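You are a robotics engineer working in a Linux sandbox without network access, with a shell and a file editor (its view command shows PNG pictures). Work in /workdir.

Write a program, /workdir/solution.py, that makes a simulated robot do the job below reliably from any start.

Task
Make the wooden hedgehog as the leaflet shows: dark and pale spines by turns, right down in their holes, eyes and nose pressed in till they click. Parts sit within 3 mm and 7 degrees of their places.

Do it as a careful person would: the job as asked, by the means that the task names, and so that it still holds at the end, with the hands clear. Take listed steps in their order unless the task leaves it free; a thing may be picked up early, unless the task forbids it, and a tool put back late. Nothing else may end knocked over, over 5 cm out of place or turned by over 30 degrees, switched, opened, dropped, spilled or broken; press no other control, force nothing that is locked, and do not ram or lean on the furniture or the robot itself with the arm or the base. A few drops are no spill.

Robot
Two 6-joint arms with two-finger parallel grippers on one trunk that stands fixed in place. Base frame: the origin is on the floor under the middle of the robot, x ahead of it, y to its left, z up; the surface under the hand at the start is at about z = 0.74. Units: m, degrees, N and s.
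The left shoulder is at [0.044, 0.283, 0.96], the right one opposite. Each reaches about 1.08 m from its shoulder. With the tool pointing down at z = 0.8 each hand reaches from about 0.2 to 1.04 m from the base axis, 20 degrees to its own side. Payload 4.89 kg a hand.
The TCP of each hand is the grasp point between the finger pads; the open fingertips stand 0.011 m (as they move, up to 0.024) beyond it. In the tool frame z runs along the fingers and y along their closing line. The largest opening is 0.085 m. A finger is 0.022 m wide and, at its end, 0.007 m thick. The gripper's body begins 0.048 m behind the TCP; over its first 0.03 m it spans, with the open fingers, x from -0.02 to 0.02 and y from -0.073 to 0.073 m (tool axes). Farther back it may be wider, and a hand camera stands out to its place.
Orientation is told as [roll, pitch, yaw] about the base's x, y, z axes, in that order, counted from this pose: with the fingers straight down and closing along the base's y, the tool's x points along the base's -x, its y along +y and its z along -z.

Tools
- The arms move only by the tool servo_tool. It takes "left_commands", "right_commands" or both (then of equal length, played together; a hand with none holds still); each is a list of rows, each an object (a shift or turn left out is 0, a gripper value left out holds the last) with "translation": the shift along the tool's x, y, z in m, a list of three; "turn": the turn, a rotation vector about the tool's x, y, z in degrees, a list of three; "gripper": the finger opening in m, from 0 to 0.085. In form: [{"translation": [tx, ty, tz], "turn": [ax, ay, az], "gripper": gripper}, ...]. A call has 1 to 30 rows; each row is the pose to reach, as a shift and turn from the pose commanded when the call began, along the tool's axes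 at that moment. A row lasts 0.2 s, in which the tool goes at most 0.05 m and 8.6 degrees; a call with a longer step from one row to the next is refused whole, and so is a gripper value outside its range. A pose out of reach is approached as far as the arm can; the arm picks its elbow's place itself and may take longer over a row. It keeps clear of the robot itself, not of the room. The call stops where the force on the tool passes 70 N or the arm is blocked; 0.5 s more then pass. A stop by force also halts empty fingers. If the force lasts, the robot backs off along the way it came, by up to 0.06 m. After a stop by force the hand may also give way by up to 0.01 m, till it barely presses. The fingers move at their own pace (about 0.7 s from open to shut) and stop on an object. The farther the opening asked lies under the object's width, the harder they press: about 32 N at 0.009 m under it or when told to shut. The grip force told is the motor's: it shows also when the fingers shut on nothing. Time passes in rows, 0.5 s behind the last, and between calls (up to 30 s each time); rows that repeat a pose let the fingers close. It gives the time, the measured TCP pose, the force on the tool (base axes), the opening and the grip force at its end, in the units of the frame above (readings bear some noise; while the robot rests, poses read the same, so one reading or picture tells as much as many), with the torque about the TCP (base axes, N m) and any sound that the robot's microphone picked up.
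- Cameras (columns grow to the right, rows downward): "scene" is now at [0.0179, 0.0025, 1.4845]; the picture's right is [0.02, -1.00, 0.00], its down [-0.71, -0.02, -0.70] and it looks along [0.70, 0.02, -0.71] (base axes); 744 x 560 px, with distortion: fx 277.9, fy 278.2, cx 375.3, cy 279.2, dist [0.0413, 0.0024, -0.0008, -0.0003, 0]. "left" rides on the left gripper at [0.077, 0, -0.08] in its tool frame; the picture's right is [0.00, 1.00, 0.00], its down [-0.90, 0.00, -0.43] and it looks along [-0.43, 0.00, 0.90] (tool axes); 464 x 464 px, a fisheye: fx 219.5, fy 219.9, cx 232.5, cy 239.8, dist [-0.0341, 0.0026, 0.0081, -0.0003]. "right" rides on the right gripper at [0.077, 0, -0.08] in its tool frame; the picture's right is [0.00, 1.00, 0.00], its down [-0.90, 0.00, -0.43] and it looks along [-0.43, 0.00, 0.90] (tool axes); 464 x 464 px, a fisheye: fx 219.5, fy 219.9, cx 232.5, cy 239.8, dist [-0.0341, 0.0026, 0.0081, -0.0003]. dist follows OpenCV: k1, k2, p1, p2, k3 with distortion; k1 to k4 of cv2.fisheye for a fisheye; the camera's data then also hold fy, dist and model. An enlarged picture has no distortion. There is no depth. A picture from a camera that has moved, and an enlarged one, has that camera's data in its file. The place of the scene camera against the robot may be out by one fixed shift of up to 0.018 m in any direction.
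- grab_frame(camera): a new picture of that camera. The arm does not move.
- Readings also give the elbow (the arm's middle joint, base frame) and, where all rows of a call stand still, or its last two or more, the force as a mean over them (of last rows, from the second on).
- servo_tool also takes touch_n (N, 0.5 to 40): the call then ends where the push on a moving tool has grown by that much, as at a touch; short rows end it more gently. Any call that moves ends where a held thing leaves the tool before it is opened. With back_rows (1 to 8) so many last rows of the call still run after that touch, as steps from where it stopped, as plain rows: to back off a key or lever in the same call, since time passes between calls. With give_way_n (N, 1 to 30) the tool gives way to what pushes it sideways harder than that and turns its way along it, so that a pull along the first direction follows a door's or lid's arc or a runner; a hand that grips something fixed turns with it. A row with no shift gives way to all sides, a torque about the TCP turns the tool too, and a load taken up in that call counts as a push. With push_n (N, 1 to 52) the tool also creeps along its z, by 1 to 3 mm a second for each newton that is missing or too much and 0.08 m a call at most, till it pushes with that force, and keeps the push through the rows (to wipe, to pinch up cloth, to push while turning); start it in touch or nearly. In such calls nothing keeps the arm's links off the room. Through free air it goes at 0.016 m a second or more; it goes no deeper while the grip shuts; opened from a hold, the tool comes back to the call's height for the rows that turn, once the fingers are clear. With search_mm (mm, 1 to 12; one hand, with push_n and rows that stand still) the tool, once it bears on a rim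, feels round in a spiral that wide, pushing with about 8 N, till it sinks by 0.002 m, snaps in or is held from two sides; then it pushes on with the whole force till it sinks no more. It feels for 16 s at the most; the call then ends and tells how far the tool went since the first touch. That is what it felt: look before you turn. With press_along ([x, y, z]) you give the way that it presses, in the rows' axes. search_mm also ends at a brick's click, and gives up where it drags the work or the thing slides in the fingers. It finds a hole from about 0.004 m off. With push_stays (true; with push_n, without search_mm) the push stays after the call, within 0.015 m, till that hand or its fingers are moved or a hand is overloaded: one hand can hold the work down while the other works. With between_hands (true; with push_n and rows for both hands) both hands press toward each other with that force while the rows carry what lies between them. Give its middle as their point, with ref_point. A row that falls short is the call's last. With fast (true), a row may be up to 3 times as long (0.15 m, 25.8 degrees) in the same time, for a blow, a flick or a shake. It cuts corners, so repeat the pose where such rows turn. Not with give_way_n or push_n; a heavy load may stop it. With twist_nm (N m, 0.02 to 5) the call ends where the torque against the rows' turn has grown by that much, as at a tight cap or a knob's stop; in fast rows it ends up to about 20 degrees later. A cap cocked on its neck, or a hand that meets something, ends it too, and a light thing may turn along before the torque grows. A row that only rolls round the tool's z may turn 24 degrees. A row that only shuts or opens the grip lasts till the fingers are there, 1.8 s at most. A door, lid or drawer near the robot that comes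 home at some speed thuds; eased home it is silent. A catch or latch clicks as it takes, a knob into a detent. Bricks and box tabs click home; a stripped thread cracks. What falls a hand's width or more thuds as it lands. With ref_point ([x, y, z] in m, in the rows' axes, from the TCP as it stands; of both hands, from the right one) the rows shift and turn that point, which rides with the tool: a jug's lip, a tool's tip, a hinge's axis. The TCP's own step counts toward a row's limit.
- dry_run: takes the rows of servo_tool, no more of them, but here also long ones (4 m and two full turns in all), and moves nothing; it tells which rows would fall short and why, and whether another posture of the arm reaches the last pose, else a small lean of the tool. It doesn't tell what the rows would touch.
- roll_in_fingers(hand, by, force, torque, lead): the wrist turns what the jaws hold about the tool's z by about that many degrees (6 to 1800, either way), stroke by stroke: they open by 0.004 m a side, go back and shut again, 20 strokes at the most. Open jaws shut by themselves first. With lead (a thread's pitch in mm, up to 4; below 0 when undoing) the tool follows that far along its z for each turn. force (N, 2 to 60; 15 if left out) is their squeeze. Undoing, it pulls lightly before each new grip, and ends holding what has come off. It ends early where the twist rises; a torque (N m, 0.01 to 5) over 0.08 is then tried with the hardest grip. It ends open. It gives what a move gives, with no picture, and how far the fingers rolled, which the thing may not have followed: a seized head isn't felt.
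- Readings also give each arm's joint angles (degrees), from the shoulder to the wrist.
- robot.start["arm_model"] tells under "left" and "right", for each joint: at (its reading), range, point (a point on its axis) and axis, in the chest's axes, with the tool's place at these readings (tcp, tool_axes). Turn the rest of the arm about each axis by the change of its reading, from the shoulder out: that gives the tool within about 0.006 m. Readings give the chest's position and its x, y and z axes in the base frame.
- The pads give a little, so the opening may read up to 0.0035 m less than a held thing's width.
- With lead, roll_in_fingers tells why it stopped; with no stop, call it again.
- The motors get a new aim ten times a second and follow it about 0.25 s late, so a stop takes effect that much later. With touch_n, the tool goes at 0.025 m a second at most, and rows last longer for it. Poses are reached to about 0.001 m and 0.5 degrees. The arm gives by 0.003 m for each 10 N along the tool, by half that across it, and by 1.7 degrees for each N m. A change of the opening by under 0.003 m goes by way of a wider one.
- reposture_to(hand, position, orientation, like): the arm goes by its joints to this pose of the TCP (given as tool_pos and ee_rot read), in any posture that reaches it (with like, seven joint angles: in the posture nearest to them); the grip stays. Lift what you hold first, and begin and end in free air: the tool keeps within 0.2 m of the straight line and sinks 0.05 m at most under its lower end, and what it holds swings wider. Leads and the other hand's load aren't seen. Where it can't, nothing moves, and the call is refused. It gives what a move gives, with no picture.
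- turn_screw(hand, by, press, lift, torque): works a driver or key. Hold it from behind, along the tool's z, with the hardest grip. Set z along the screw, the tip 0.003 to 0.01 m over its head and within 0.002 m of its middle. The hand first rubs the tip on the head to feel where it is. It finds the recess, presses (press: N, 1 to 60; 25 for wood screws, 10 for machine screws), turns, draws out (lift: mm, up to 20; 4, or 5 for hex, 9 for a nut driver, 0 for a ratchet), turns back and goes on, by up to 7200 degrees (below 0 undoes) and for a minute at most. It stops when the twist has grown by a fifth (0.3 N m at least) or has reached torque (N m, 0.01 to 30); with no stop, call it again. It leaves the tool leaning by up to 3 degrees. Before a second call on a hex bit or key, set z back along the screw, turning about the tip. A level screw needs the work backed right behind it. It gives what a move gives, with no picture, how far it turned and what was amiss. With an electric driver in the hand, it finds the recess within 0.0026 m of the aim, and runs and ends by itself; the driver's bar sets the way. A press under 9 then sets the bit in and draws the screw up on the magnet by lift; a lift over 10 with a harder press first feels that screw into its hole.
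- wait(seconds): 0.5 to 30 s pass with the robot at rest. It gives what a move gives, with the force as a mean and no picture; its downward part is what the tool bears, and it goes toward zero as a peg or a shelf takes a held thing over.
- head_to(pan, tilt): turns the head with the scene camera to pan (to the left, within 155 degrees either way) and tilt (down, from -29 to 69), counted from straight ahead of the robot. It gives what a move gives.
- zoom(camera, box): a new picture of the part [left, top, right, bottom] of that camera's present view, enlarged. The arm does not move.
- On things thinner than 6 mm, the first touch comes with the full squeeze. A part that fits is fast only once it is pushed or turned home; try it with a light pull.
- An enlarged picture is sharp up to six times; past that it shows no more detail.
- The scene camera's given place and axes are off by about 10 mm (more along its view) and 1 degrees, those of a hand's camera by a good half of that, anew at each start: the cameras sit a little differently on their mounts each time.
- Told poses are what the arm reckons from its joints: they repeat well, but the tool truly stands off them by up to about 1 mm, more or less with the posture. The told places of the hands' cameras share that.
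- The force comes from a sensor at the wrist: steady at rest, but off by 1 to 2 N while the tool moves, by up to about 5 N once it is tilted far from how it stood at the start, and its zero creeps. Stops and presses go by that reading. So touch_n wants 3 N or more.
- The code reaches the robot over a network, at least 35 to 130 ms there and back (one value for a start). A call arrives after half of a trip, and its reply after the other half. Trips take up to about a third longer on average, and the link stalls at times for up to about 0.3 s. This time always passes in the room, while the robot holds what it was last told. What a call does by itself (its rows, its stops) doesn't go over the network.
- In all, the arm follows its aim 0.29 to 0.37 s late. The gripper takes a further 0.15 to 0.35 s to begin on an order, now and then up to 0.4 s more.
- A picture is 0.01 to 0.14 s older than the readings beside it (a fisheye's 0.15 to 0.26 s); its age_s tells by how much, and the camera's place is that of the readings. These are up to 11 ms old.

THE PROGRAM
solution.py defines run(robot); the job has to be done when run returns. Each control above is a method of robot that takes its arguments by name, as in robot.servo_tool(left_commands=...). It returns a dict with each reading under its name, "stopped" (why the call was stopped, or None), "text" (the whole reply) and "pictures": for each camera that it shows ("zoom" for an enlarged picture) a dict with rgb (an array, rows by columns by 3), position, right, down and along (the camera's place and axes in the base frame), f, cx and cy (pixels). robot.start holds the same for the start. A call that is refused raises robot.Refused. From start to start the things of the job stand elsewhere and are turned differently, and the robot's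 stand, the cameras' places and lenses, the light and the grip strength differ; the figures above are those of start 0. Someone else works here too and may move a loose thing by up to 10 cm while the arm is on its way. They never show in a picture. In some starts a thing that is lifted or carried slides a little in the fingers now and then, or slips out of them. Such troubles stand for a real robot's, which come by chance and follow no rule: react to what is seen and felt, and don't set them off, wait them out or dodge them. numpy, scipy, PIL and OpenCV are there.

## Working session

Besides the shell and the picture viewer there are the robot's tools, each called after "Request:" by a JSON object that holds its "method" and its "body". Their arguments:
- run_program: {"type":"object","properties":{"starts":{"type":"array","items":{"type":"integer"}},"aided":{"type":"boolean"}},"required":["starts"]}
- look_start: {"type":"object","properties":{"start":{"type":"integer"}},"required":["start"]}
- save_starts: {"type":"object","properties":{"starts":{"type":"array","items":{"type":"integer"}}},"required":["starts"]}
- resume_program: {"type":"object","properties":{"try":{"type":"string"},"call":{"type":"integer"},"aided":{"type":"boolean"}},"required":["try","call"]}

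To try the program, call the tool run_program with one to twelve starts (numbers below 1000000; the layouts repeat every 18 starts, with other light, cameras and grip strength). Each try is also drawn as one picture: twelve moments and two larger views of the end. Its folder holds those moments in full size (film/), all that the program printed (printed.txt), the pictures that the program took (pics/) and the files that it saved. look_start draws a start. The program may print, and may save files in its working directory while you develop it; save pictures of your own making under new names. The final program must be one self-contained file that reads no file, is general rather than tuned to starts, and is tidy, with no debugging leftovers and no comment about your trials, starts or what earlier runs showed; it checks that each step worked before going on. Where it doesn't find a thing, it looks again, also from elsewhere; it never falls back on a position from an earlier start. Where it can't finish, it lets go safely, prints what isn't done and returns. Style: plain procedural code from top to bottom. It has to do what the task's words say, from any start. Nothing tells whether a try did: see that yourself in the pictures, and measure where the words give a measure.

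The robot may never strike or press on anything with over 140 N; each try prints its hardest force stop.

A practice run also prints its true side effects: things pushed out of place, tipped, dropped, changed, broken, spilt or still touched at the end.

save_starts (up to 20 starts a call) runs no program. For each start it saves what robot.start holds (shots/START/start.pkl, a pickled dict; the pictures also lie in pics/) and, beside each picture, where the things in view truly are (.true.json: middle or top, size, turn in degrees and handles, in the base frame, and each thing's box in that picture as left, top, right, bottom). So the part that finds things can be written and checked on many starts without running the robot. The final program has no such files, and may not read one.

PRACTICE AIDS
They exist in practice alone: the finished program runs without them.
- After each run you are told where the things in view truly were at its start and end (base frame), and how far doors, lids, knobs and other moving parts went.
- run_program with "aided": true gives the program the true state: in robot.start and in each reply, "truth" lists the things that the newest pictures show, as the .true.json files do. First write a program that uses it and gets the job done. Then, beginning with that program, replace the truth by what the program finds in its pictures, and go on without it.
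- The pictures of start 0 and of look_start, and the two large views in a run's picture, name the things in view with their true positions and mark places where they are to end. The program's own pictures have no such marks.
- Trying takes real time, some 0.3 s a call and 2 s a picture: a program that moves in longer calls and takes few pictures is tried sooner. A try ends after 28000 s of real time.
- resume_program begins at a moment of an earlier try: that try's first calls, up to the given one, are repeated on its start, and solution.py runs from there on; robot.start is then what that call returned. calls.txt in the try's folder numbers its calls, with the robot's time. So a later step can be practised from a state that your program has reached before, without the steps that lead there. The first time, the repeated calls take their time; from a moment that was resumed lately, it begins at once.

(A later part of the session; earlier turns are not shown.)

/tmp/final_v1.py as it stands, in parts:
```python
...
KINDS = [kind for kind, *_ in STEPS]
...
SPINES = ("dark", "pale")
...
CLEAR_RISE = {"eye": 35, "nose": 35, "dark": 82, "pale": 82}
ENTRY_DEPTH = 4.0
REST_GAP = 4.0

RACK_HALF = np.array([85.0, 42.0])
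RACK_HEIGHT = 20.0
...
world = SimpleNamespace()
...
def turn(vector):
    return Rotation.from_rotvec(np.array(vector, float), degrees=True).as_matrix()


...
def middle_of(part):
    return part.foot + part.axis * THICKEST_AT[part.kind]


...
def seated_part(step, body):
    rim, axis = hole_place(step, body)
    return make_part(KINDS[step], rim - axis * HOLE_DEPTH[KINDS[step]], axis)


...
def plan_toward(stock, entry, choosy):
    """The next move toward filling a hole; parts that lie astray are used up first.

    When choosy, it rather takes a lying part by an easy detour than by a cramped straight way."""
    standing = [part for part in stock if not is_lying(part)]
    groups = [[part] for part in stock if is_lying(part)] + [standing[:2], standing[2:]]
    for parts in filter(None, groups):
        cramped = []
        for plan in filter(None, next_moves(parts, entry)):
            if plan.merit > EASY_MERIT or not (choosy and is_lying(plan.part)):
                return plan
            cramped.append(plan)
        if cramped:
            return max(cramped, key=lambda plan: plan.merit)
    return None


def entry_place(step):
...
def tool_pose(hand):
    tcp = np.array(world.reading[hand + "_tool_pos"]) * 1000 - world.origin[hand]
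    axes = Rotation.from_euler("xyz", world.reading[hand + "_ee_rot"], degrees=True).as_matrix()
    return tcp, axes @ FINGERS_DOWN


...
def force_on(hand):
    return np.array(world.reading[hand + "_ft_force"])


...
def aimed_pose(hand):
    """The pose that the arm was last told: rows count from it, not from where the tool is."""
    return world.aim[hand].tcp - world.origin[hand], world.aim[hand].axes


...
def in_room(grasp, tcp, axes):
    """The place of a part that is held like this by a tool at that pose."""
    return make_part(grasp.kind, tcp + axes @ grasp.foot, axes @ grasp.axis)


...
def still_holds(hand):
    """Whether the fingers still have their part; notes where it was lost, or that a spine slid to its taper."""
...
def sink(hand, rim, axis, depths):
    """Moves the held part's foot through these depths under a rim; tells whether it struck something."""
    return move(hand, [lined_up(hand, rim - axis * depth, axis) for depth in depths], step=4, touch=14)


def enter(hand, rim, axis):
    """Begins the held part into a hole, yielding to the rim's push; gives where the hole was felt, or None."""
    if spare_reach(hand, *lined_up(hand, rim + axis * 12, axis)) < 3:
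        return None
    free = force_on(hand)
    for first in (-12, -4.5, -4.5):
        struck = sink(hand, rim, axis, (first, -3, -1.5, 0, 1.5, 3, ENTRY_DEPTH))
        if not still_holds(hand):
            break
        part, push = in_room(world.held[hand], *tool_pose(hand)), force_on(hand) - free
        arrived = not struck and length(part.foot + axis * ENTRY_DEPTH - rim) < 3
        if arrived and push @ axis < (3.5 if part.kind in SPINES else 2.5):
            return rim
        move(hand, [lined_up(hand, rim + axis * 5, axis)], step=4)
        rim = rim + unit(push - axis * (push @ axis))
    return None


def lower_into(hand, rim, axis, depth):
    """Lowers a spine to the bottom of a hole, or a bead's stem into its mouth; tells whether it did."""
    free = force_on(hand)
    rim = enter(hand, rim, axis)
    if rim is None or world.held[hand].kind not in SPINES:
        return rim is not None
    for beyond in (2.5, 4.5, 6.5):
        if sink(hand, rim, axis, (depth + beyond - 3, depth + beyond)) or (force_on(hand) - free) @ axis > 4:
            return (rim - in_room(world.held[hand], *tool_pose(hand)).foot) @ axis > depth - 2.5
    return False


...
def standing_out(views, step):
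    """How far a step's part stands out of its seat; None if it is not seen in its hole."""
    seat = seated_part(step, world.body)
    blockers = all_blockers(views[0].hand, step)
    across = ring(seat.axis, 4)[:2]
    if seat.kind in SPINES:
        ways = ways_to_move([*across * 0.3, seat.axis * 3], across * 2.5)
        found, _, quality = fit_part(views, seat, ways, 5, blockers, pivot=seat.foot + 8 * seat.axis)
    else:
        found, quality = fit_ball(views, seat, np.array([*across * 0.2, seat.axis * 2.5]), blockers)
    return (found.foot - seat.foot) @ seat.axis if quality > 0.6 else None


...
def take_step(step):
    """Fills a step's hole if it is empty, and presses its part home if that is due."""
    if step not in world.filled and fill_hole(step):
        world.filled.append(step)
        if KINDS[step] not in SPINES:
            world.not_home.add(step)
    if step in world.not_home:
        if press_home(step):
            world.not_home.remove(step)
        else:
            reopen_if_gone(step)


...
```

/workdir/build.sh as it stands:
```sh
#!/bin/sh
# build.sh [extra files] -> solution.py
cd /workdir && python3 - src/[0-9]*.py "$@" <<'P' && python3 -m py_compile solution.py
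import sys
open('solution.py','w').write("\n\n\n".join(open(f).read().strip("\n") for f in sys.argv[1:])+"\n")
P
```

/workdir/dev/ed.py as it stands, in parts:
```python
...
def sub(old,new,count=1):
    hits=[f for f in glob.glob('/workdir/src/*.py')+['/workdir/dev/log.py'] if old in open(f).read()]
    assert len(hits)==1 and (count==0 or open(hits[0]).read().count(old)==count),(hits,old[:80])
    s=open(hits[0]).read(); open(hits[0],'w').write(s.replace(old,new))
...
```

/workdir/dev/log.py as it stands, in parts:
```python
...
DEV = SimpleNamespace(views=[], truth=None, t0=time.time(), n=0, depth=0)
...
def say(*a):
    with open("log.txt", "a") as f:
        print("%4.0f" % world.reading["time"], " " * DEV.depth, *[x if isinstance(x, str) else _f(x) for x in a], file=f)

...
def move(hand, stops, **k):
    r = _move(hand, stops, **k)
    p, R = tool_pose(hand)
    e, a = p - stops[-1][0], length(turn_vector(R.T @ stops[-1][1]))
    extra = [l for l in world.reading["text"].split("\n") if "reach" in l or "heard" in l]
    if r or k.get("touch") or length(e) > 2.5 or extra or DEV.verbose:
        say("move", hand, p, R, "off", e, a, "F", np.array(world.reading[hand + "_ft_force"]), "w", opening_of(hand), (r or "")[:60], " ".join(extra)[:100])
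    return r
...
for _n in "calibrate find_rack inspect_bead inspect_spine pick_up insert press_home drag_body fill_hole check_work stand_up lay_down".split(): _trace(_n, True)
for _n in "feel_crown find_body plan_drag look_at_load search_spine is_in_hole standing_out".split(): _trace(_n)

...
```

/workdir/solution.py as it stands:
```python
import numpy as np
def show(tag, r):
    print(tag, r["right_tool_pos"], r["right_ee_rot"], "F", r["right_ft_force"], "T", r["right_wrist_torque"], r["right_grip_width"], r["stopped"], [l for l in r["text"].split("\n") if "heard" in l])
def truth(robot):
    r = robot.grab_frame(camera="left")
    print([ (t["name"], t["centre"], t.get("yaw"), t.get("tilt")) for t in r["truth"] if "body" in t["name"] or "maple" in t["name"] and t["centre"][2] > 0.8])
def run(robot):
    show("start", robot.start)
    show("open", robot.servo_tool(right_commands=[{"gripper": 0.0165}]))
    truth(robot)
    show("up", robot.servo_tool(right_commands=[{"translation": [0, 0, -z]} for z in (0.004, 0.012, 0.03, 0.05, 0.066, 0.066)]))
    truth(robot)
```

Request:
{"method": "resume_program", "body": {"try": "025_start216", "call": 274, "aided": true}}

```text
start 216: the program ran to its end; ended at 485 s after 4 calls; force stops 0; side effects: none; picture: runs/027_start216/film.png
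truly, at the start (base frame, m): hedgehog body middle [0.754, -0.083, 0.77], turned 164.0 degrees; walnut spine middle [0.74, 0.195, 0.782], turned -90.0 degrees; maple spine middle [0.74, -0.175, 0.782], turned -90.0 degrees; walnut spine middle [0.74, 0.155, 0.782], turned -90.0 degrees; maple spine middle [0.74, -0.215, 0.782], turned -90.0 degrees; walnut spine middle [0.782, 0.195, 0.782], turned -90.0 degrees; maple spine middle [0.782, -0.175, 0.782], turned -90.0 degrees; walnut spine middle [0.782, 0.155, 0.782], turned -90.0 degrees; maple spine middle [0.782, -0.215, 0.782], turned -90.0 degrees; walnut spine middle [0.824, 0.195, 0.782], turned -90.0 degrees; maple spine middle [0.824, -0.175, 0.782], turned -90.0 degrees; walnut spine middle [0.824, 0.155, 0.782], turned -90.0 degrees; maple spine middle [0.824, -0.215, 0.782], turned -90.0 degrees; glass eye middle [0.609, 0.201, 0.75], turned -90.0 degrees; glass eye middle [0.655, 0.234, 0.75], turned -125.0 degrees; glass nose middle [0.625, -0.123, 0.752], turned -25.0 degrees
truly, at the end (base frame, m): hedgehog body middle [0.689, -0.083, 0.77], turned 143.0 degrees; walnut spine middle [0.677, -0.111, 0.813], turned -55.0 degrees; maple spine middle [0.651, -0.098, 0.815], turned -106.0 degrees; walnut spine middle [0.713, -0.064, 0.813], turned -51.0 degrees; maple spine middle [0.695, -0.088, 0.819], turned -122.0 degrees; walnut spine middle [0.672, -0.07, 0.823], turned -76.0 degrees; maple spine middle [0.782, -0.175, 0.782], turned -90.0 degrees; walnut spine middle [0.782, 0.155, 0.782], turned -90.0 degrees; maple spine middle [0.693, -0.043, 0.815], turned 158.0 degrees; walnut spine middle [0.824, 0.195, 0.782], turned -90.0 degrees; maple spine middle [0.824, -0.175, 0.782], turned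 -90.0 degrees; walnut spine middle [0.824, 0.155, 0.782], turned -90.0 degrees; maple spine middle [0.824, -0.215, 0.782], turned -90.0 degrees; glass eye middle [0.712, -0.117, 0.777], turned -172.0 degrees; leaflet middle [0.975, -0.031, 0.873], turned -87.0 degrees; bog oak bowl middle [0.692, -0.314, 0.78], turned -94.0 degrees
start [0.6903, -0.0314, 0.8298] [-13.9, -13.3, -64.7] F [0.9, 2.6, 9.7] T [-0.1, 0.0, -0.01] 0.0119 None []
open [0.6902, -0.0315, 0.8295] [-13.9, -13.2, -64.7] F [0.3, 0.0, -0.2] T [-0.05, 0.04, -0.03] 0.0165 None []
[('hedgehog body', [0.689, -0.083, 0.77], 143.0, 0), ('maple spine', [0.651, -0.098, 0.815], -106.0, 19), ('maple spine', [0.695, -0.088, 0.819], -122.0, 13), ('maple spine', [0.693, -0.043, 0.815], 158.0, 20)]
up [0.6974, -0.0125, 0.8875] [-13.9, -13.2, -64.7] F [-0.5, -0.1, -1.1] T [-0.04, -0.06, 0.01] 0.0165 None []
[('hedgehog body', [0.689, -0.083, 0.77], 143.0, 0), ('maple spine', [0.651, -0.098, 0.815], -106.0, 19), ('maple spine', [0.695, -0.088, 0.819], -122.0, 13), ('maple spine', [0.693, -0.043, 0.815], 158.0, 20)]
```

```bash
cd /workdir && cp /tmp/final_v1.py solution.py && cat > /tmp/ins.py <<'E'
import glob,re,sys
import numpy as np
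for spec in sys.argv[1:]:
    run,t=spec.split(':')
    L=open(f'/workdir/runs/{run}/log.txt').read().split('\n')
    i=next(i for i,l in enumerate(L) if '>insert' in l and l.split()[0]==t)
    j=next(j for j in range(i,len(L)) if re.search(r' insert ->',L[j]))
    print('==',spec,L[i].strip()); p0=None; last=''
    for b in L[i+1:j+5]:
        if 'fit_part' in b: last=b
        if 'look_at_load' in b: print('  look',re.sub(r'\s+',' ',last)[-95:],b.split()[-1])
        if ' move ' in b:
            p=np.array(re.search(r'\[(.*?)\]',b).group(1).split(),float)
            if p0 is None: p0=p
            print('   dz %.1f'%(p[2]-p0[2]),b[b.index('off'):][:75])
        if 'standing_out' in b: print('  out',b.split()[-1])
E
python3 /tmp/ins.py 024_start110:599 024_start120:446 024_start124:438 023_start125:878 023_start118:653 023_start111:606 023_start111:773 023_start109:747 023_start108:546 022_start26:1151 022_start20:441 022_start20:571 021_start5:792 021_start2:371 021_start2:847 020_start12:778
```

```text
== 024_start110:599 599   >insert right 14
  look  (pale[672.2 43.0 82.3][-23.4 18.8],0.86,0.95) by [0.3 -0.3 -0.4] ERR [0.1 -2.7 0.1] tilt 31/32 True
   dz 0.0 off [-1.0 1.4 3.1] 0.30 F [-3.7 3.6 6.6] w 11.60  
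   dz -1.0 off [-0.6 0.9 2.6] 0.21 F [-4.6 1.0 6.5] w 11.60  
   dz -1.0 off [0.1 0.9 2.7] 0.23 F [-1.0 1.4 6.2] w 11.60  
  look  (pale[671.3 42.5 81.6][-21.2 21.2],0.90,0.89) by [0.0 -0.1 -0.0] ERR [0.6 -2.8 0.4] tilt 31/32 True
   dz -2.9 off [0.1 0.1 -0.0] 0.16 F [-0.7 0.0 0.7] w 11.60  
   dz -11.4 off [-0.8 0.9 2.1] 0.17 F [-3.8 1.8 5.8] w 11.60  
  out -0.23
== 024_start120:446 446   >insert left 5
  look 4) (dark[775.5 31.4 119.0][17.5 9.3],0.93,0.97) by [0.0 -0.0 0.0] ERR [0.6 0.0 -0.3] tilt 20/18 True
   dz 0.0 off [1.0 0.4 2.6] 0.35 F [1.2 1.2 5.4] w 11.50  
   dz 0.3 off [0.9 -0.1 2.9] 0.37 F [1.8 -1.5 5.0] w 11.50  
   dz 0.3 off [0.9 0.4 2.8] 0.33 F [0.7 1.1 4.7] w 11.50  
  look 9) (dark[775.8 32.9 119.4][17.0 6.8],0.87,0.97) by [-0.0 0.0 -0.0] ERR [0.8 0.1 0.1] tilt 18/17 True
   dz -3.4 off [-0.3 0.1 0.0] 0.18 F [-0.1 -0.3 0.6] w 11.50  
   dz -11.9 off [1.3 0.5 3.2] 0.19 F [1.3 0.4 6.1] w 11.50  
  out 0.12
== 024_start124:438 438   >insert left 5
  look (dark[758.8 78.5 116.8][12.7 10.0],0.83,0.89) by [0.0 -0.2 -0.1] ERR [1.0 -3.7 -2.3] tilt 16/18 True
   dz 0.0 off [1.2 0.5 3.3] 0.43 F [1.2 0.7 6.4] w 11.60  
   dz 0.3 off [1.3 0.7 3.5] 0.11 F [1.8 0.4 5.9] w 11.60  
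   dz 0.2 off [1.1 0.9 3.3] 0.07 F [1.4 0.8 5.8] w 11.60  
  look 0) (dark[758.7 81.5 118.0][15.3 9.4],0.87,0.90) by [1.0 1.5 4.0] ERR [1.4 -2.9 -1.2] tilt 18/19 True
   dz -0.2 off [0.9 0.3 3.2] 0.21 F [2.6 -1.5 4.9] w 11.60  
   dz -3.6 off [0.1 0.5 -0.2] 0.25 F [0.3 -1.2 -1.0] w 11.60  
   dz -12.6 off [0.6 0.9 2.5] 0.23 F [1.6 0.5 4.0] w 11.60  
  out -0.55
== 023_start125:878 878   >insert right 14
  look ) (pale[698.3 61.4 82.4][-12.3 27.3],0.88,0.95) by [0.0 0.0 -0.1] ERR [-0.9 1.1 0.3] tilt 30/30 True
   dz 0.0 off [-0.9 1.3 2.9] 0.56 F [-1.4 3.4 5.8] w 11.50  
   dz -0.2 off [0.1 1.6 3.0] 0.31 F [0.1 3.0 4.6] w 11.50  
   dz -0.2 off [-0.6 1.7 3.1] 0.23 F [-2.4 1.5 5.8] w 11.50  
  look  (pale[698.2 61.4 82.5][-11.7 27.5],0.88,0.96) by [-0.0 0.0 -0.0] ERR [-0.9 1.2 0.3] tilt 30/30 True
   dz -2.9 off [0.3 -0.6 0.2] 0.20 F [0.5 -0.3 0.1] w 11.50  
   dz -10.8 off [-0.3 1.7 2.9] 0.32 F [-2.3 1.6 6.3] w 11.50  
  out 1.81
== 023_start118:653 653   >insert right 14
  look 9) (pale[634.1 7.5 83.3][-16.6 25.0],0.89,0.97) by [-0.0 -0.0 0.2] ERR [0.2 0.9 1.1] tilt 31/30 True
   dz 0.0 off [-0.7 1.3 2.8] 0.40 F [-1.7 4.5 6.0] w 11.60  
   dz 0.4 off [-0.9 1.6 3.1] 0.17 F [-4.7 4.2 6.4] w 11.60  
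   dz -0.2 off [-0.4 1.4 2.8] 0.23 F [-2.6 4.4 6.6] w 11.60  
  look 2) (pale[633.9 7.4 82.7][-14.0 25.8],0.88,0.96) by [-0.0 0.0 0.1] ERR [-0.6 0.8 0.6] tilt 30/30 True
   dz -0.5 off [-0.4 1.6 2.8] 0.12 F [-3.8 2.9 7.2] w 11.60  
   dz -3.0 off [0.5 -0.4 0.2] 0.13 F [0.0 1.9 1.9] w 11.60  
   dz -10.9 off [-0.4 1.5 2.9] 0.03 F [-3.7 4.3 7.6] w 11.60  
  out 2.41
== 023_start111:606 606   >insert right 3
  look (pale[806.1 -99.7 93.6][10.8 2.6],0.66,0.74) by [-0.1 -0.0 -0.4] ERR [-2.0 0.7 -6.3] tilt 11/12 True
   dz 0.0 off [0.1 0.1 -0.1] 0.17 F [-0.2 -0.1 1.0] w 12.20  
   dz -11.6 off [0.5 -0.0 0.3] 0.17 F [0.2 0.2 -0.2] w 12.20  
   dz -13.3 off [0.5 -0.1 0.6] 0.17 F [-0.1 -0.6 1.6] w 12.20  
   dz -15.7 off [0.3 -0.2 0.1] 0.17 F [0.8 -1.2 1.8] w 12.20  
  look  (pale[811.7 -99.5 114.0][13.0 2.3],0.67,0.92) by [-0.3 -0.0 -0.3] ERR [1.0 1.9 7.0] tilt 13/13 True
   dz -13.3 off [0.2 0.1 -0.1] 0.17 F [0.1 -1.0 0.3] w 12.20  
   dz -16.2 off [2.3 0.0 9.0] 0.36 F [1.1 0.1 0.6] w 12.20 stopped in row 4 (right hand
  look  (pale[806.1 -100.6 93.7][14.0 -0.6],0.88,0.84) by [0.1 0.0 0.1] ERR [-0.5 1.3 -0.3] tilt 14/13 True
   dz -3.1 off [0.5 0.5 4.1] 0.14 F [1.4 -0.9 7.1] w 12.20  
   dz -3.1 off [0.7 0.2 3.9] 0.11 F [1.3 -0.5 8.2] w 11.50  
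   dz -6.8 off [-0.3 0.1 0.0] 0.24 F [1.0 0.4 0.7] w 11.50  
   dz -16.7 off [0.6 0.1 2.1] 0.22 F [0.1 0.7 4.8] w 11.50  
  out 1.55
== 023_start111:773 773   >insert right 7
  look pale[776.9 -146.5 115.2][-0.9 -14.4],0.61,0.81) by [1.7 2.3 0.6] ERR [-0.2 3.0 -7.8] tilt 14/15 True
   dz 0.0 off [-0.1 0.0 -0.6] 0.24 F [0.9 -1.0 0.4] w 12.20  
   dz -11.3 off [-0.2 -0.0 -0.1] 0.27 F [1.1 -1.8 0.0] w 11.50  
   dz -13.1 off [0.0 0.3 0.0] 0.30 F [1.1 -2.4 1.6] w 11.50  
   dz -15.3 off [0.1 -0.2 -0.2] 0.24 F [1.2 -1.4 0.8] w 11.50  
  look pale[776.0 -150.6 130.3][1.3 -15.0],0.86,0.92) by [0.3 0.4 -0.5] ERR [-0.8 1.8 -0.8] tilt 15/16 True
   dz -7.5 off [0.3 0.1 -0.2] 0.30 F [0.8 -0.9 0.4] w 11.50  
   dz -16.9 off [0.0 -0.3 2.2] 0.21 F [-0.1 -1.5 5.2] w 11.50  
  out 0.05
== 023_start109:747 747   >insert right 13
  look ) (pale[655.7 -16.4 87.7][-23.4 3.4],0.51,0.91) by [1.2 0.2 -0.6] ERR [1.6 0.2 -1.9] tilt 24/31 True
   dz 0.0 off [-1.7 0.1 2.6] 0.29 F [-5.5 0.7 7.3] w 11.90  
   dz -1.8 off [-1.5 -0.1 1.3] 0.25 F [-2.6 0.2 3.8] w 11.90  
   dz -2.5 off [-1.1 -0.4 1.0] 0.28 F [-2.5 -0.5 3.0] w 11.90  
  look 3) (pale[653.7 -16.0 89.7][-30.6 1.2],0.49,0.90) by [0.8 0.2 0.4] ERR [1.5 0.2 -1.4] tilt 31/37 True
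   dz 0.8 off [-2.1 0.2 3.5] 0.49 F [-5.1 0.9 6.9] w 11.90  
   dz -0.8 off [-1.3 0.0 2.4] 0.49 F [-4.4 0.5 7.3] w 11.90  
   dz -2.3 off [-1.3 0.4 1.2] 0.50 F [-3.4 1.5 3.4] w 11.90  
  look 8) (pale[654.3 -16.2 89.1][-29.8 1.8],0.47,0.90) by [0.1 0.0 0.1] ERR [0.2 0.1 -2.0] tilt 30/37 True
   dz 1.7 off [-2.1 0.9 3.4] 0.45 F [-5.6 0.1 8.9] w 11.90  
   dz 1.0 off [-1.5 0.7 3.0] 0.45 F [-4.4 -0.3 7.8] w 11.90  
   dz 0.4 off [-1.0 0.6 2.6] 0.41 F [-4.1 2.0 6.6] w 11.90  
  look ale[655.2 -15.2 90.2][-31.3 2.3],0.48,0.93) by [-1.3 -0.3 -0.4] ERR [-1.1 -0.8 -2.0] tilt 31/38 True
   dz 0.9 off [-2.0 0.8 3.9] 0.21 F [-5.2 1.0 8.6] w 11.90  
   dz -0.9 off [-1.5 0.4 2.4] 0.18 F [-4.6 -0.5 5.7] w 11.90  
   dz -2.6 off [-1.0 0.9 1.0] 0.15 F [-2.4 2.1 3.5] w 11.90  
  look  (pale[659.0 -14.5 88.6][-29.6 1.8],0.45,0.93) by [0.3 0.0 0.2] ERR [-1.0 -0.2 -2.5] tilt 30/37 True
   dz 1.7 off [-2.5 0.4 4.2] 0.46 F [-7.7 0.4 11.5] w 11.60  
   dz 0.8 off [-2.1 0.5 3.8] 0.46 F [-5.1 1.2 8.9] w 11.60  
   dz -0.2 off [-2.1 0.6 3.3] 0.37 F [-4.7 0.9 6.9] w 11.60  
  look  (pale[789.5 -165.3 64.6][-1.1 -0.5],0.43,0.88) by [0.1 0.1 -0.2] ERR [-1.7 -1.4 -1.1] tilt 1/9 True
   dz -13.7 off [-0.3 0.1 1.8] 0.20 F [-0.1 -0.4 3.2] w 11.60  
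== 023_start108:546 546   >insert right 13
  look (pale[611.4 -62.2 104.7][-30.0 -2.3],0.93,0.95) by [0.4 0.1 -0.2] ERR [1.2 1.4 -0.4] tilt 30/31 True
   dz 0.0 off [-1.2 -0.0 2.6] 0.29 F [-5.3 -2.3 6.0] w 12.00  
   dz -0.9 off [-1.0 -0.2 2.1] 0.28 F [-2.7 -2.0 3.6] w 12.00  
   dz -0.7 off [-1.3 0.7 2.3] 0.33 F [-3.4 0.7 5.2] w 12.00  
  look  (pale[609.7 -63.8 105.3][-29.1 -3.1],0.94,0.93) by [0.1 0.0 0.0] ERR [0.7 1.6 -0.8] tilt 29/29 True
   dz -3.0 off [-0.5 -0.2 -0.0] 0.21 F [0.5 -1.8 -0.1] w 12.00  
   dz -11.6 off [-0.9 -0.4 2.0] 0.16 F [-4.0 -1.9 3.9] w 12.00  
  out -1.18
== 022_start26:1151 1151   >insert right 14
  look 2) (pale[689.8 39.5 84.0][-11.1 27.5],0.84,0.96) by [-0.1 0.0 0.6] ERR [0.8 0.2 0.8] tilt 30/30 True
   dz 0.0 off [-0.2 1.8 3.2] 0.22 F [-0.7 4.1 5.0] w 11.60  
   dz 0.0 off [-0.5 2.4 3.7] 0.34 F [-0.1 3.7 6.5] w 11.60  
   dz 0.1 off [-1.3 2.4 3.4] 0.18 F [-2.2 3.9 7.0] w 11.60  
  look 5) (pale[688.9 40.8 82.4][-11.3 27.3],0.88,0.85) by [-0.0 0.0 0.0] ERR [0.9 0.5 1.3] tilt 30/30 True
   dz -0.4 off [-0.4 1.9 3.3] 0.18 F [-0.8 3.0 8.0] w 11.60  
   dz -3.2 off [0.1 -0.3 0.1] 0.14 F [3.2 0.6 -0.4] w 11.60  
   dz -10.9 off [-0.4 1.8 3.0] 0.24 F [-1.7 1.4 6.7] w 11.60  
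  out 1.83
== 022_start20:441 441   >insert left 6
  look 90) (dark[714.1 16.0 97.1][-3.1 2.5],0.57,0.70) by [1.9 -0.2 -0.5] ERR [-0.5 0.4 -7.6] tilt 4/3 True
   dz 0.0 off [-0.1 0.0 0.0] 0.30 F [0.2 0.0 0.3] w 11.60  
   dz -12.1 off [-0.0 0.0 0.2] 0.30 F [0.5 -0.1 0.2] w 11.60  
   dz -14.4 off [-0.3 -0.1 -0.1] 0.30 F [0.0 0.0 0.5] w 11.60  
   dz -16.2 off [0.3 -0.1 0.1] 0.26 F [-2.2 0.4 1.3] w 11.60  
  look 95) (dark[714.1 16.1 113.5][2.6 -0.4],0.95,0.88) by [-0.8 0.1 -2.1] ERR [0.5 1.0 -0.2] tilt 3/2 True
   dz -8.0 off [0.3 0.3 -0.1] 0.15 F [0.3 -0.5 0.3] w 11.60  
   dz -17.5 off [-0.1 0.5 2.7] 0.17 F [-0.5 0.0 5.9] w 11.60  
  out -1.49
== 022_start20:571 571   >insert left 10
  look  (dark[673.9 -7.4 84.2][-22.9 -9.3],0.41,0.76) by [-0.0 -0.1 0.0] ERR [1.9 1.0 -8.5] tilt 25/21 True
   dz 0.0 off [0.0 0.4 0.3] 0.24 F [0.3 -0.1 0.2] w 11.60  
   dz -12.1 off [0.0 -0.3 -0.4] 0.24 F [1.4 -0.9 -0.4] w 11.60  
   dz -13.6 off [0.3 -0.0 -0.0] 0.36 F [-0.6 -1.5 0.7] w 11.60  
   dz -15.5 off [-0.1 -0.5 -0.1] 0.23 F [1.0 -0.2 0.7] w 11.60  
  look (dark[669.4 -9.0 101.2][-16.3 -10.1],0.94,0.95) by [0.5 0.2 -0.5] ERR [0.5 1.2 -0.2] tilt 19/20 True
   dz -10.1 off [0.0 0.3 -0.4] 0.17 F [0.6 -0.3 0.4] w 11.60  
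   dz -18.9 off [-0.7 -0.1 2.3] 0.17 F [-2.2 0.0 4.3] w 11.60  
  out -0.59
== 021_start5:792 792   >insert left 12
  look (dark[635.1 98.2 111.7][-19.2 12.9],0.72,0.55) by [-0.6 0.4 0.5] ERR [-7.2 4.5 17.1] tilt 23/27 True
   dz 0.0 off [-3.5 2.2 9.4] 0.26 F [-1.5 -0.9 1.4] w 9.40 stopped in row 15 (left ha
   dz -0.1 off [-3.9 1.7 9.3] 0.33 F [-2.2 -0.8 3.1] w 9.40 stopped in row 6 (left han
   dz -0.1 off [-3.5 2.9 8.9] 0.18 F [-1.9 -1.0 1.5] w 9.40 stopped in row 6 (left han
  look dark[636.2 94.7 109.6][-21.6 13.7],0.71,0.45) by [-0.5 -0.6 0.1] ERR [-7.6 3.1 15.8] tilt 26/26 True
   dz -0.5 off [-3.2 2.0 7.8] 0.18 F [-1.7 -1.3 2.2] w 8.60 stopped in row 16 (left ha
   dz -0.4 off [-3.5 1.9 7.4] 0.29 F [-1.7 -0.7 1.5] w 8.60 stopped in row 6 (left han
   dz -0.3 off [-3.3 1.3 7.6] 0.38 F [-1.9 -1.0 2.0] w 8.60 stopped in row 7 (left han
  look ark[639.7 97.1 105.6][-18.9 14.8],0.73,0.61) by [-0.1 -0.4 -2.5] ERR [-4.6 3.7 11.0] tilt 24/26 True
   dz 13.6 off [-6.4 4.1 16.6] 0.24 F [-2.8 -1.0 2.8] w 8.60 stopped in row 11 (left h
   dz 11.7 off [-3.8 1.9 6.7] 0.50 F [-13.7 4.1 19.0] w 8.60 the arm fell short 
   dz -1.0 off [-1.3 0.8 2.5] 0.30 F [-1.9 -1.5 1.8] w 8.60 stopped in row 7 (left han
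   dz -1.4 off [-1.4 0.6 2.5] 0.32 F [-5.8 0.7 8.0] w 8.60  
  look (dark[642.7 95.4 104.1][-23.7 13.4],0.78,0.77) by [2.9 -1.5 -3.4] ERR [-1.4 0.8 3.2] tilt 28/27 True
   dz 2.5 off [-0.1 -0.3 -0.2] 0.27 F [-1.9 -1.4 0.9] w 8.60  
   dz -1.6 off [-1.9 1.3 6.6] 0.27 F [-2.0 -1.6 1.4] w 8.60 stopped in row 4 (left han
  look dark[640.0 96.6 108.3][-24.1 14.6],0.92,0.96) by [0.8 -0.5 -0.7] ERR [-0.2 -0.8 0.3] tilt 29/29 True
   dz 6.7 off [-0.6 0.1 0.3] 0.36 F [-1.5 -1.6 1.1] w 8.60  
   dz -1.3 off [-1.0 0.8 3.2] 0.38 F [-5.4 1.3 6.6] w 8.60  
  out 0.02
== 021_start2:371 371   >insert left 5
  look ) (dark[766.2 43.4 119.8][14.4 12.4],0.89,0.95) by [0.1 -2.3 0.1] ERR [0.7 -0.4 0.5] tilt 19/19 True
   dz 0.0 off [1.0 0.6 4.0] 0.35 F [0.6 -0.5 7.1] w 11.70  
   dz 0.2 off [1.3 0.9 3.9] 0.29 F [0.8 0.2 6.8] w 11.70  
   dz 0.0 off [1.6 0.3 3.3] 0.24 F [4.0 -1.6 4.1] w 11.70  
   dz 5.4 off [-0.2 0.2 0.2] 0.08 F [-1.0 -1.0 -0.4] w 10.40 the held thing left the 
  look (dark[766.2 45.2 122.6][19.0 11.9],0.51,0.37) by [-0.9 -0.7 0.7] ERR [5.6 -1.7 13.0] tilt 23/21 True
   dz 9.8 off [4.9 3.0 15.9] 0.27 F [0.6 -1.2 1.0] w 10.40 stopped in row 14 (left ha
   dz 9.8 off [2.0 1.3 7.4] 0.29 F [4.1 2.1 12.6] w 10.40 the arm fell short 
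   dz -5.2 off [0.4 0.9 1.0] 0.49 F [5.6 3.0 15.5] w 11.70  
   dz -4.7 off [-2.5 -1.1 -7.1] 0.33 F [1.0 -0.8 0.9] w 11.70 the arm fell short 
   dz -5.3 off [0.8 0.2 1.2] 0.28 F [2.0 -0.6 2.4] w 11.70  
   dz -7.4 off [3.0 2.5 10.7] 0.17 F [-0.4 -0.8 -0.8] w 11.70 stopped in row 4 (left h
  look ) (dark[765.5 46.2 118.3][9.7 16.2],0.61,0.76) by [0.5 -0.3 1.3] ERR [1.2 -5.9 -5.0] tilt 19/24 True
   dz -4.6 off [0.7 0.0 -0.2] 0.23 F [-0.1 -0.6 -0.5] w 11.70  
   dz -7.9 off [2.5 1.5 8.2] 0.29 F [-0.9 0.9 0.3] w 11.70 stopped in row 4 (left hand
  look ) (dark[765.5 45.3 120.9][14.5 13.8],0.77,0.68) by [0.2 0.7 1.1] ERR [0.1 -4.3 -4.5] tilt 20/23 True
   dz -6.2 off [0.2 -0.0 -0.2] 0.13 F [0.1 -0.3 -0.2] w 11.70  
   dz -7.5 off [2.7 1.9 10.1] 0.28 F [-0.3 -0.3 0.6] w 11.70 stopped in row 4 (left ha
   dz 60.8 off [0.4 0.4 -0.1] 0.20 F [-0.5 -1.7 -0.2] w 0.00 the held thing left the t
== 021_start2:847 847   >insert right 14
  look  (pale[666.9 54.5 83.0][-21.4 20.2],0.66,0.54) by [0.3 -0.1 -0.2] ERR [-1.8 2.1 1.8] tilt 30/30 True
   dz 0.0 off [-2.7 2.9 5.9] 0.25 F [-1.1 1.9 -1.0] w 11.70 stopped in row 11 (right 
   dz -1.0 off [-2.5 2.5 5.2] 0.49 F [-6.6 7.1 9.6] w 11.70  
   dz -6.1 off [-0.2 0.0 0.6] 0.39 F [0.1 1.9 0.0] w 11.70  
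   dz -12.6 off [-1.6 1.8 4.7] 0.13 F [-6.7 4.6 8.2] w 11.70  
   dz 56.3 off [-0.2 -0.0 -0.1] 0.09 F [-0.4 1.5 -1.0] w 0.00 the held thing left the 
== 020_start12:778 778   >insert right 14
  look  (pale[697.0 66.4 77.9][-8.8 26.6],0.67,0.65) by [0.7 -1.4 -2.3] ERR [-1.5 4.9 10.9] tilt 28/30 True
   dz 0.0 off [-3.2 7.2 12.8] 0.16 F [0.2 1.3 -0.3] w 8.70 stopped in row 6 (right ha
   dz -10.5 off [-2.4 7.0 12.9] 0.11 F [-0.6 1.9 2.0] w 8.70 stopped in row 8 (right ha
   dz -10.6 off [-3.4 7.7 14.5] 0.29 F [-0.1 2.5 1.6] w 8.70 stopped in row 4 (right ha
   dz -10.6 off [-3.6 8.6 16.3] 0.13 F [0.0 2.5 1.6] w 8.70 stopped in row 4 (right han
   dz 22.4 off [4.8 -12.3 -22.1] 0.45 F [0.4 1.0 0.1] w 0.00 the held thing left the t
```

```bash
cd /workdir && cat > solution.py <<'E'
import numpy as np
np.set_printoptions(precision=2, suppress=True, linewidth=200)
def run(robot):
    from scipy.spatial.transform import Rotation
    axis = Rotation.from_euler("xyz", robot.start["right_ee_rot"], degrees=True).as_matrix()[:, 2]
    def series(tag, n):
        a, b, c = [], [], []
        for k in range(n):
            z = -0.004 if k % 2 == 0 else 0.004
            r = robot.servo_tool(right_commands=[{"translation": [0, 0, z]}] * 2); a.append(axis @ r["right_ft_force"])
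            r = robot.servo_tool(right_commands=[{}] * 3); b.append(axis @ r["right_ft_force"])
            if k == 0: print([(q, r[q]) for q in r if "force" in q or "mean" in q])
            r = robot.wait(seconds=1); c.append(axis @ r["right_ft_force"])
        for v in (a, b, c): print(tag, np.array(v), "%.2f %.2f" % (np.mean(v), np.std(v)))
    robot.servo_tool(right_commands=[{"translation": [0, 0, -z]} for z in (0.003, 0.006, 0.009, 0.011, 0.011)])
    series("wedged", 8)
    robot.servo_tool(right_commands=[{"translation": [0, 0, z]} for z in (0.003, 0.005, 0.007, 0.007)])
    robot.servo_tool(right_commands=[{"gripper": 0.0165}])
    robot.servo_tool(right_commands=[{"translation": [0, 0, -z]} for z in (0.004, 0.012, 0.03, 0.05, 0.066, 0.066)])
    series("free", 14)
E
```

```text
(no output)
```

Request:
{"method": "resume_program", "body": {"try": "025_start216", "call": 274, "aided": true}}

```text
start 216: the program ran to its end; ended at 583 s after 70 calls; force stops 0; side effects: none; picture: runs/028_start216/film.png
truly, at the start (base frame, m): hedgehog body middle [0.754, -0.083, 0.77], turned 164.0 degrees; walnut spine middle [0.74, 0.195, 0.782], turned -90.0 degrees; maple spine middle [0.74, -0.175, 0.782], turned -90.0 degrees; walnut spine middle [0.74, 0.155, 0.782], turned -90.0 degrees; maple spine middle [0.74, -0.215, 0.782], turned -90.0 degrees; walnut spine middle [0.782, 0.195, 0.782], turned -90.0 degrees; maple spine middle [0.782, -0.175, 0.782], turned -90.0 degrees; walnut spine middle [0.782, 0.155, 0.782], turned -90.0 degrees; maple spine middle [0.782, -0.215, 0.782], turned -90.0 degrees; walnut spine middle [0.824, 0.195, 0.782], turned -90.0 degrees; maple spine middle [0.824, -0.175, 0.782], turned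 -90.0 degrees; walnut spine middle [0.824, 0.155, 0.782], turned -90.0 degrees; maple spine middle [0.824, -0.215, 0.782], turned -90.0 degrees; glass eye middle [0.609, 0.201, 0.75], turned -90.0 degrees; glass eye middle [0.655, 0.234, 0.75], turned -125.0 degrees; glass nose middle [0.625, -0.123, 0.752], turned -25.0 degrees
truly, at the end (base frame, m): hedgehog body middle [0.689, -0.079, 0.77], turned 145.0 degrees; walnut spine middle [0.678, -0.108, 0.813], turned -49.0 degrees; maple spine middle [0.652, -0.095, 0.815], turned -107.0 degrees; walnut spine middle [0.712, -0.06, 0.813], turned -52.0 degrees; maple spine middle [0.696, -0.084, 0.819], turned -118.0 degrees; walnut spine middle [0.671, -0.067, 0.823], turned -75.0 degrees; maple spine middle [0.782, -0.175, 0.782], turned -90.0 degrees; walnut spine middle [0.782, 0.155, 0.782], turned -90.0 degrees; maple spine middle [0.691, -0.039, 0.815], turned 159.0 degrees; walnut spine middle [0.824, 0.195, 0.782], turned -90.0 degrees; maple spine middle [0.824, -0.175, 0.782], turned -90.0 degrees; walnut spine middle [0.824, 0.155, 0.782], turned -90.0 degrees; glass eye middle [0.713, -0.112, 0.777], turned -170.0 degrees; leaflet middle [0.975, -0.031, 0.873], turned -87.0 degrees; bog oak bowl middle [0.692, -0.314, 0.78], turned -94.0 degrees; briar bowl middle [0.792, -0.316, 0.78], turned -84.0 degrees
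[('left_ft_force', [-1.0, 0.0, -2.1]), ('left_mean force', [-1.22, 0.0, -2.0]), ('left_grasp_force', 0.0), ('right_ft_force', [-0.5, 0.9, -2.8]), ('right_mean force', [-0.3, 0.34, -2.94]), ('right_grasp_force', 28.8)]
wedged [-3.19  0.08 -0.73  0.53 -0.58  0.03 -1.18 -0.51] -0.69 1.07
wedged [-2.43 -0.2  -0.69  0.27 -1.03 -0.41 -0.8  -0.05] -0.67 0.78
wedged [-1.85 -0.08 -0.87  0.28 -0.41 -0.34 -0.74 -0.14] -0.52 0.61
[('left_ft_force', [-1.6, -0.4, -2.5]), ('left_mean force', [-1.35, -0.26, -2.24]), ('left_grasp_force', 0.0), ('right_ft_force', [-0.4, -0.7, -0.9]), ('right_mean force', [-0.41, -0.76, -1.06]), ('right_grasp_force', 0.0)]
free [-1.33 -0.32 -0.94 -0.51 -0.77 -0.27 -0.07 -0.31 -0.26 -0.34 -0.79 -0.13 -0.83 -0.04] -0.49 0.37
free [-1.11 -0.34 -0.82 -0.52 -0.82 -0.59 -0.41 -0.21 -0.73 -0.49 -0.12 -0.41 -0.67 -0.17] -0.53 0.27
free [-1.19 -0.67 -1.09 -0.88 -0.93 -0.78 -0.57 -0.08 -1.21 -0.45 -0.36 -0.47 -0.56 -0.6 ] -0.70 0.32
```

```bash
cd /workdir && cp /tmp/final_v1.py solution.py; cat runs/028_start216/printed.txt
```

```text
[('left_ft_force', [-1.0, 0.0, -2.1]), ('left_mean force', [-1.22, 0.0, -2.0]), ('left_grasp_force', 0.0), ('right_ft_force', [-0.5, 0.9, -2.8]), ('right_mean force', [-0.3, 0.34, -2.94]), ('right_grasp_force', 28.8)]
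wedged [-3.19  0.08 -0.73  0.53 -0.58  0.03 -1.18 -0.51] -0.69 1.07
wedged [-2.43 -0.2  -0.69  0.27 -1.03 -0.41 -0.8  -0.05] -0.67 0.78
wedged [-1.85 -0.08 -0.87  0.28 -0.41 -0.34 -0.74 -0.14] -0.52 0.61
[('left_ft_force', [-1.6, -0.4, -2.5]), ('left_mean force', [-1.35, -0.26, -2.24]), ('left_grasp_force', 0.0), ('right_ft_force', [-0.4, -0.7, -0.9]), ('right_mean force', [-0.41, -0.76, -1.06]), ('right_grasp_force', 0.0)]
free [-1.33 -0.32 -0.94 -0.51 -0.77 -0.27 -0.07 -0.31 -0.26 -0.34 -0.79 -0.13 -0.83 -0.04] -0.49 0.37
free [-1.11 -0.34 -0.82 -0.52 -0.82 -0.59 -0.41 -0.21 -0.73 -0.49 -0.12 -0.41 -0.67 -0.17] -0.53 0.27
free [-1.19 -0.67 -1.09 -0.88 -0.93 -0.78 -0.57 -0.08 -1.21 -0.45 -0.36 -0.47 -0.56 -0.6 ] -0.70 0.32
```

```bash
cd /workdir && cat dev/ed.py; grep -hE ">press_home ([3-9]|1[0-4])$" -A7 runs/0[12]*/log.txt | grep -E "press_home|move" | cut -c1-170 | head -40; python3 - <<'E'
exec(open('/workdir/dev/ed.py').read())
sub('''def lower_into(hand, rim, axis, depth):
    """Lowers a spine to the bottom of a hole, or a bead's stem into its mouth; tells whether it did."""
    free = force_on(hand)
    rim = enter(hand, rim, axis)
    if rim is None or world.held[hand].kind not in SPINES:
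        return rim is not None
    for beyond in (2.5, 4.5, 6.5):
        if sink(hand, rim, axis, (depth + beyond - 3, depth + beyond)) or (force_on(hand) - free) @ axis > 4:
            return (rim - in_room(world.held[hand], *tool_pose(hand)).foot) @ axis > depth - 2.5
    return False
''','''def reach_bottom(hand, rim, axis, depth, free):
    """Lowers the held spine on till it bears; tells whether that was at the hole's bottom."""
    for beyond in (2.5, 4.5, 6.5):
        if sink(hand, rim, axis, (depth + beyond - 3, depth + beyond)) or (force_on(hand) - free) @ axis > 4:
            return (rim - in_room(world.held[hand], *tool_pose(hand)).foot) @ axis > depth - DEPTH_SLACK
    return False


def draw_out(hand, axis, free):
    """Draws the held part back by light pulls; tells whether it came free.

    A wedged spine lifts the body, which is then set down again."""
    tcp, axes = tool_pose(hand)[0], aimed_pose(hand)[1]
    pulls = [0.0]
    for rise in range(4, 17, 3):
        move(hand, [(tcp + axis * rise, axes)], step=4)
        pulls.append((free - force_on(hand)) @ axis)
        if min(pulls[-2:]) > WEDGED_PULL:
            move(hand, [(tcp - axis * 9, axes)], step=2, touch=6)
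            return False
    return True


def lower_into(hand, rim, axis, depth):
    """Lowers a spine down a hole, or a bead's stem into its mouth; tells whether it is to be let go there."""
    free, kind = force_on(hand), world.held[hand].kind
    rim = enter(hand, rim, axis, free)
    if rim is not None and (kind not in SPINES or reach_bottom(hand, rim, axis, depth, free)):
        return True
    return still_holds(hand) and not draw_out(hand, axis, free)
''')
sub('def enter(hand, rim, axis):','def enter(hand, rim, axis, free):')
sub('''        return None
    free = force_on(hand)
    for first in''','''        return None
    for first in''')
sub('''ENTRY_DEPTH = 4.0
''','''ENTRY_DEPTH = 4.0
DEPTH_SLACK = 2.5
WEDGED_PULL = 1.7  # newtons; somewhat less than it takes to tip the body
''')
sub('''        if KINDS[step] not in SPINES:
            world.not_home.add(step)
''','''        seat = seated_part(step, world.body)
        if seat.kind not in SPINES or (world.last_seen[seat.kind] - middle_of(seat)) @ seat.axis > DEPTH_SLACK:
            world.not_home.add(step)
''')
E
sed -i 's/"feel_crown find_body/"draw_out reach_bottom feel_crown find_body/' dev/log.py
cat > /tmp/tilt.py <<'E'

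_lal = look_at_load
DEV.trng = np.random.default_rng(5)
def look_at_load(hand):
    ok = _lal(hand)
    h = world.held[hand]
    if ok and h.kind in SPINES and DEV.trng.random() < 0.7:
        a = DEV.trng.uniform(0, 2 * np.pi); m = DEV.trng.uniform(2.5, 5.5)
        h.axis = turn([m * np.cos(a), m * np.sin(a), 0]) @ h.axis
        say("INJECTED TILT", m * np.cos(a), m * np.sin(a))
    return ok
_do = draw_out
def draw_out(hand, axis, free):
    DEV.verbose = True
    r = _do(hand, axis, free)
    DEV.verbose = False
    return r
_begin = begin
def begin(robot):
    _begin(robot)
    DEV.trng = np.random.default_rng(int(robot.start["pictures"]["left"]["rgb"].sum()))
E
./build.sh && python3 dev/lint.py && diff /tmp/final_v1.py solution.py | grep -c '^[<>]'; ./build.sh dev/log.py /tmp/tilt.py; python3 -c "import solution"
```

```text
import glob
def sub(old,new,count=1):
    hits=[f for f in glob.glob('/workdir/src/*.py')+['/workdir/dev/log.py'] if old in open(f).read()]
    assert len(hits)==1 and (count==0 or open(hits[0]).read().count(old)==count),(hits,old[:80])
    s=open(hits[0]).read(); open(hits[0],'w').write(s.replace(old,new))
def func(name,new):
    import re
    hits=[f for f in glob.glob('/workdir/src/*.py') if '\ndef %s('%name in '\n'+open(f).read()]
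    assert len(hits)==1,(hits,name)
    s='\n'+open(hits[0]).read(); a=s.index('\ndef %s('%name)+1; b=s.find('\n\n\n',a); b=len(s) if b<0 else b+3
    open(hits[0],'w').write((s[:a]+(new.strip('\n')+'\n\n\n' if new.strip() else '')+s[b:])[1:])
no doc begin
no doc run
Counter({'body': 46, 'held': 24, 'filled': 15, 'parts': 12, 'racks': 12, 'origin': 11, 'reading': 8, 'camera': 8, 'not_home': 8, 'last_seen': 7, 'clicks': 6, 'robot': 5, 'aim': 5, 'setbacks': 4, 'calibrated': 4, 'given_up': 4, 'mat_from': 3, 'mat_to': 3, 'clutter': 3, 'foreign': 3, 'chance': 2})
2022 lines
42
```

```bash
cd /workdir && cat >> /tmp/tilt.py <<'E'
_fh = fill_hole
def fill_hole(step):
    r = _fh(step)
    if r and step > 2 and DEV.trng.random() < 0.3:
        world.last_seen[KINDS[step]] = world.last_seen[KINDS[step]] + 5 * UP
        say("INJECTED PRESS")
    return r
E
./build.sh dev/log.py /tmp/tilt.py; python3 -c "import solution"
```

```text
(no output)
```

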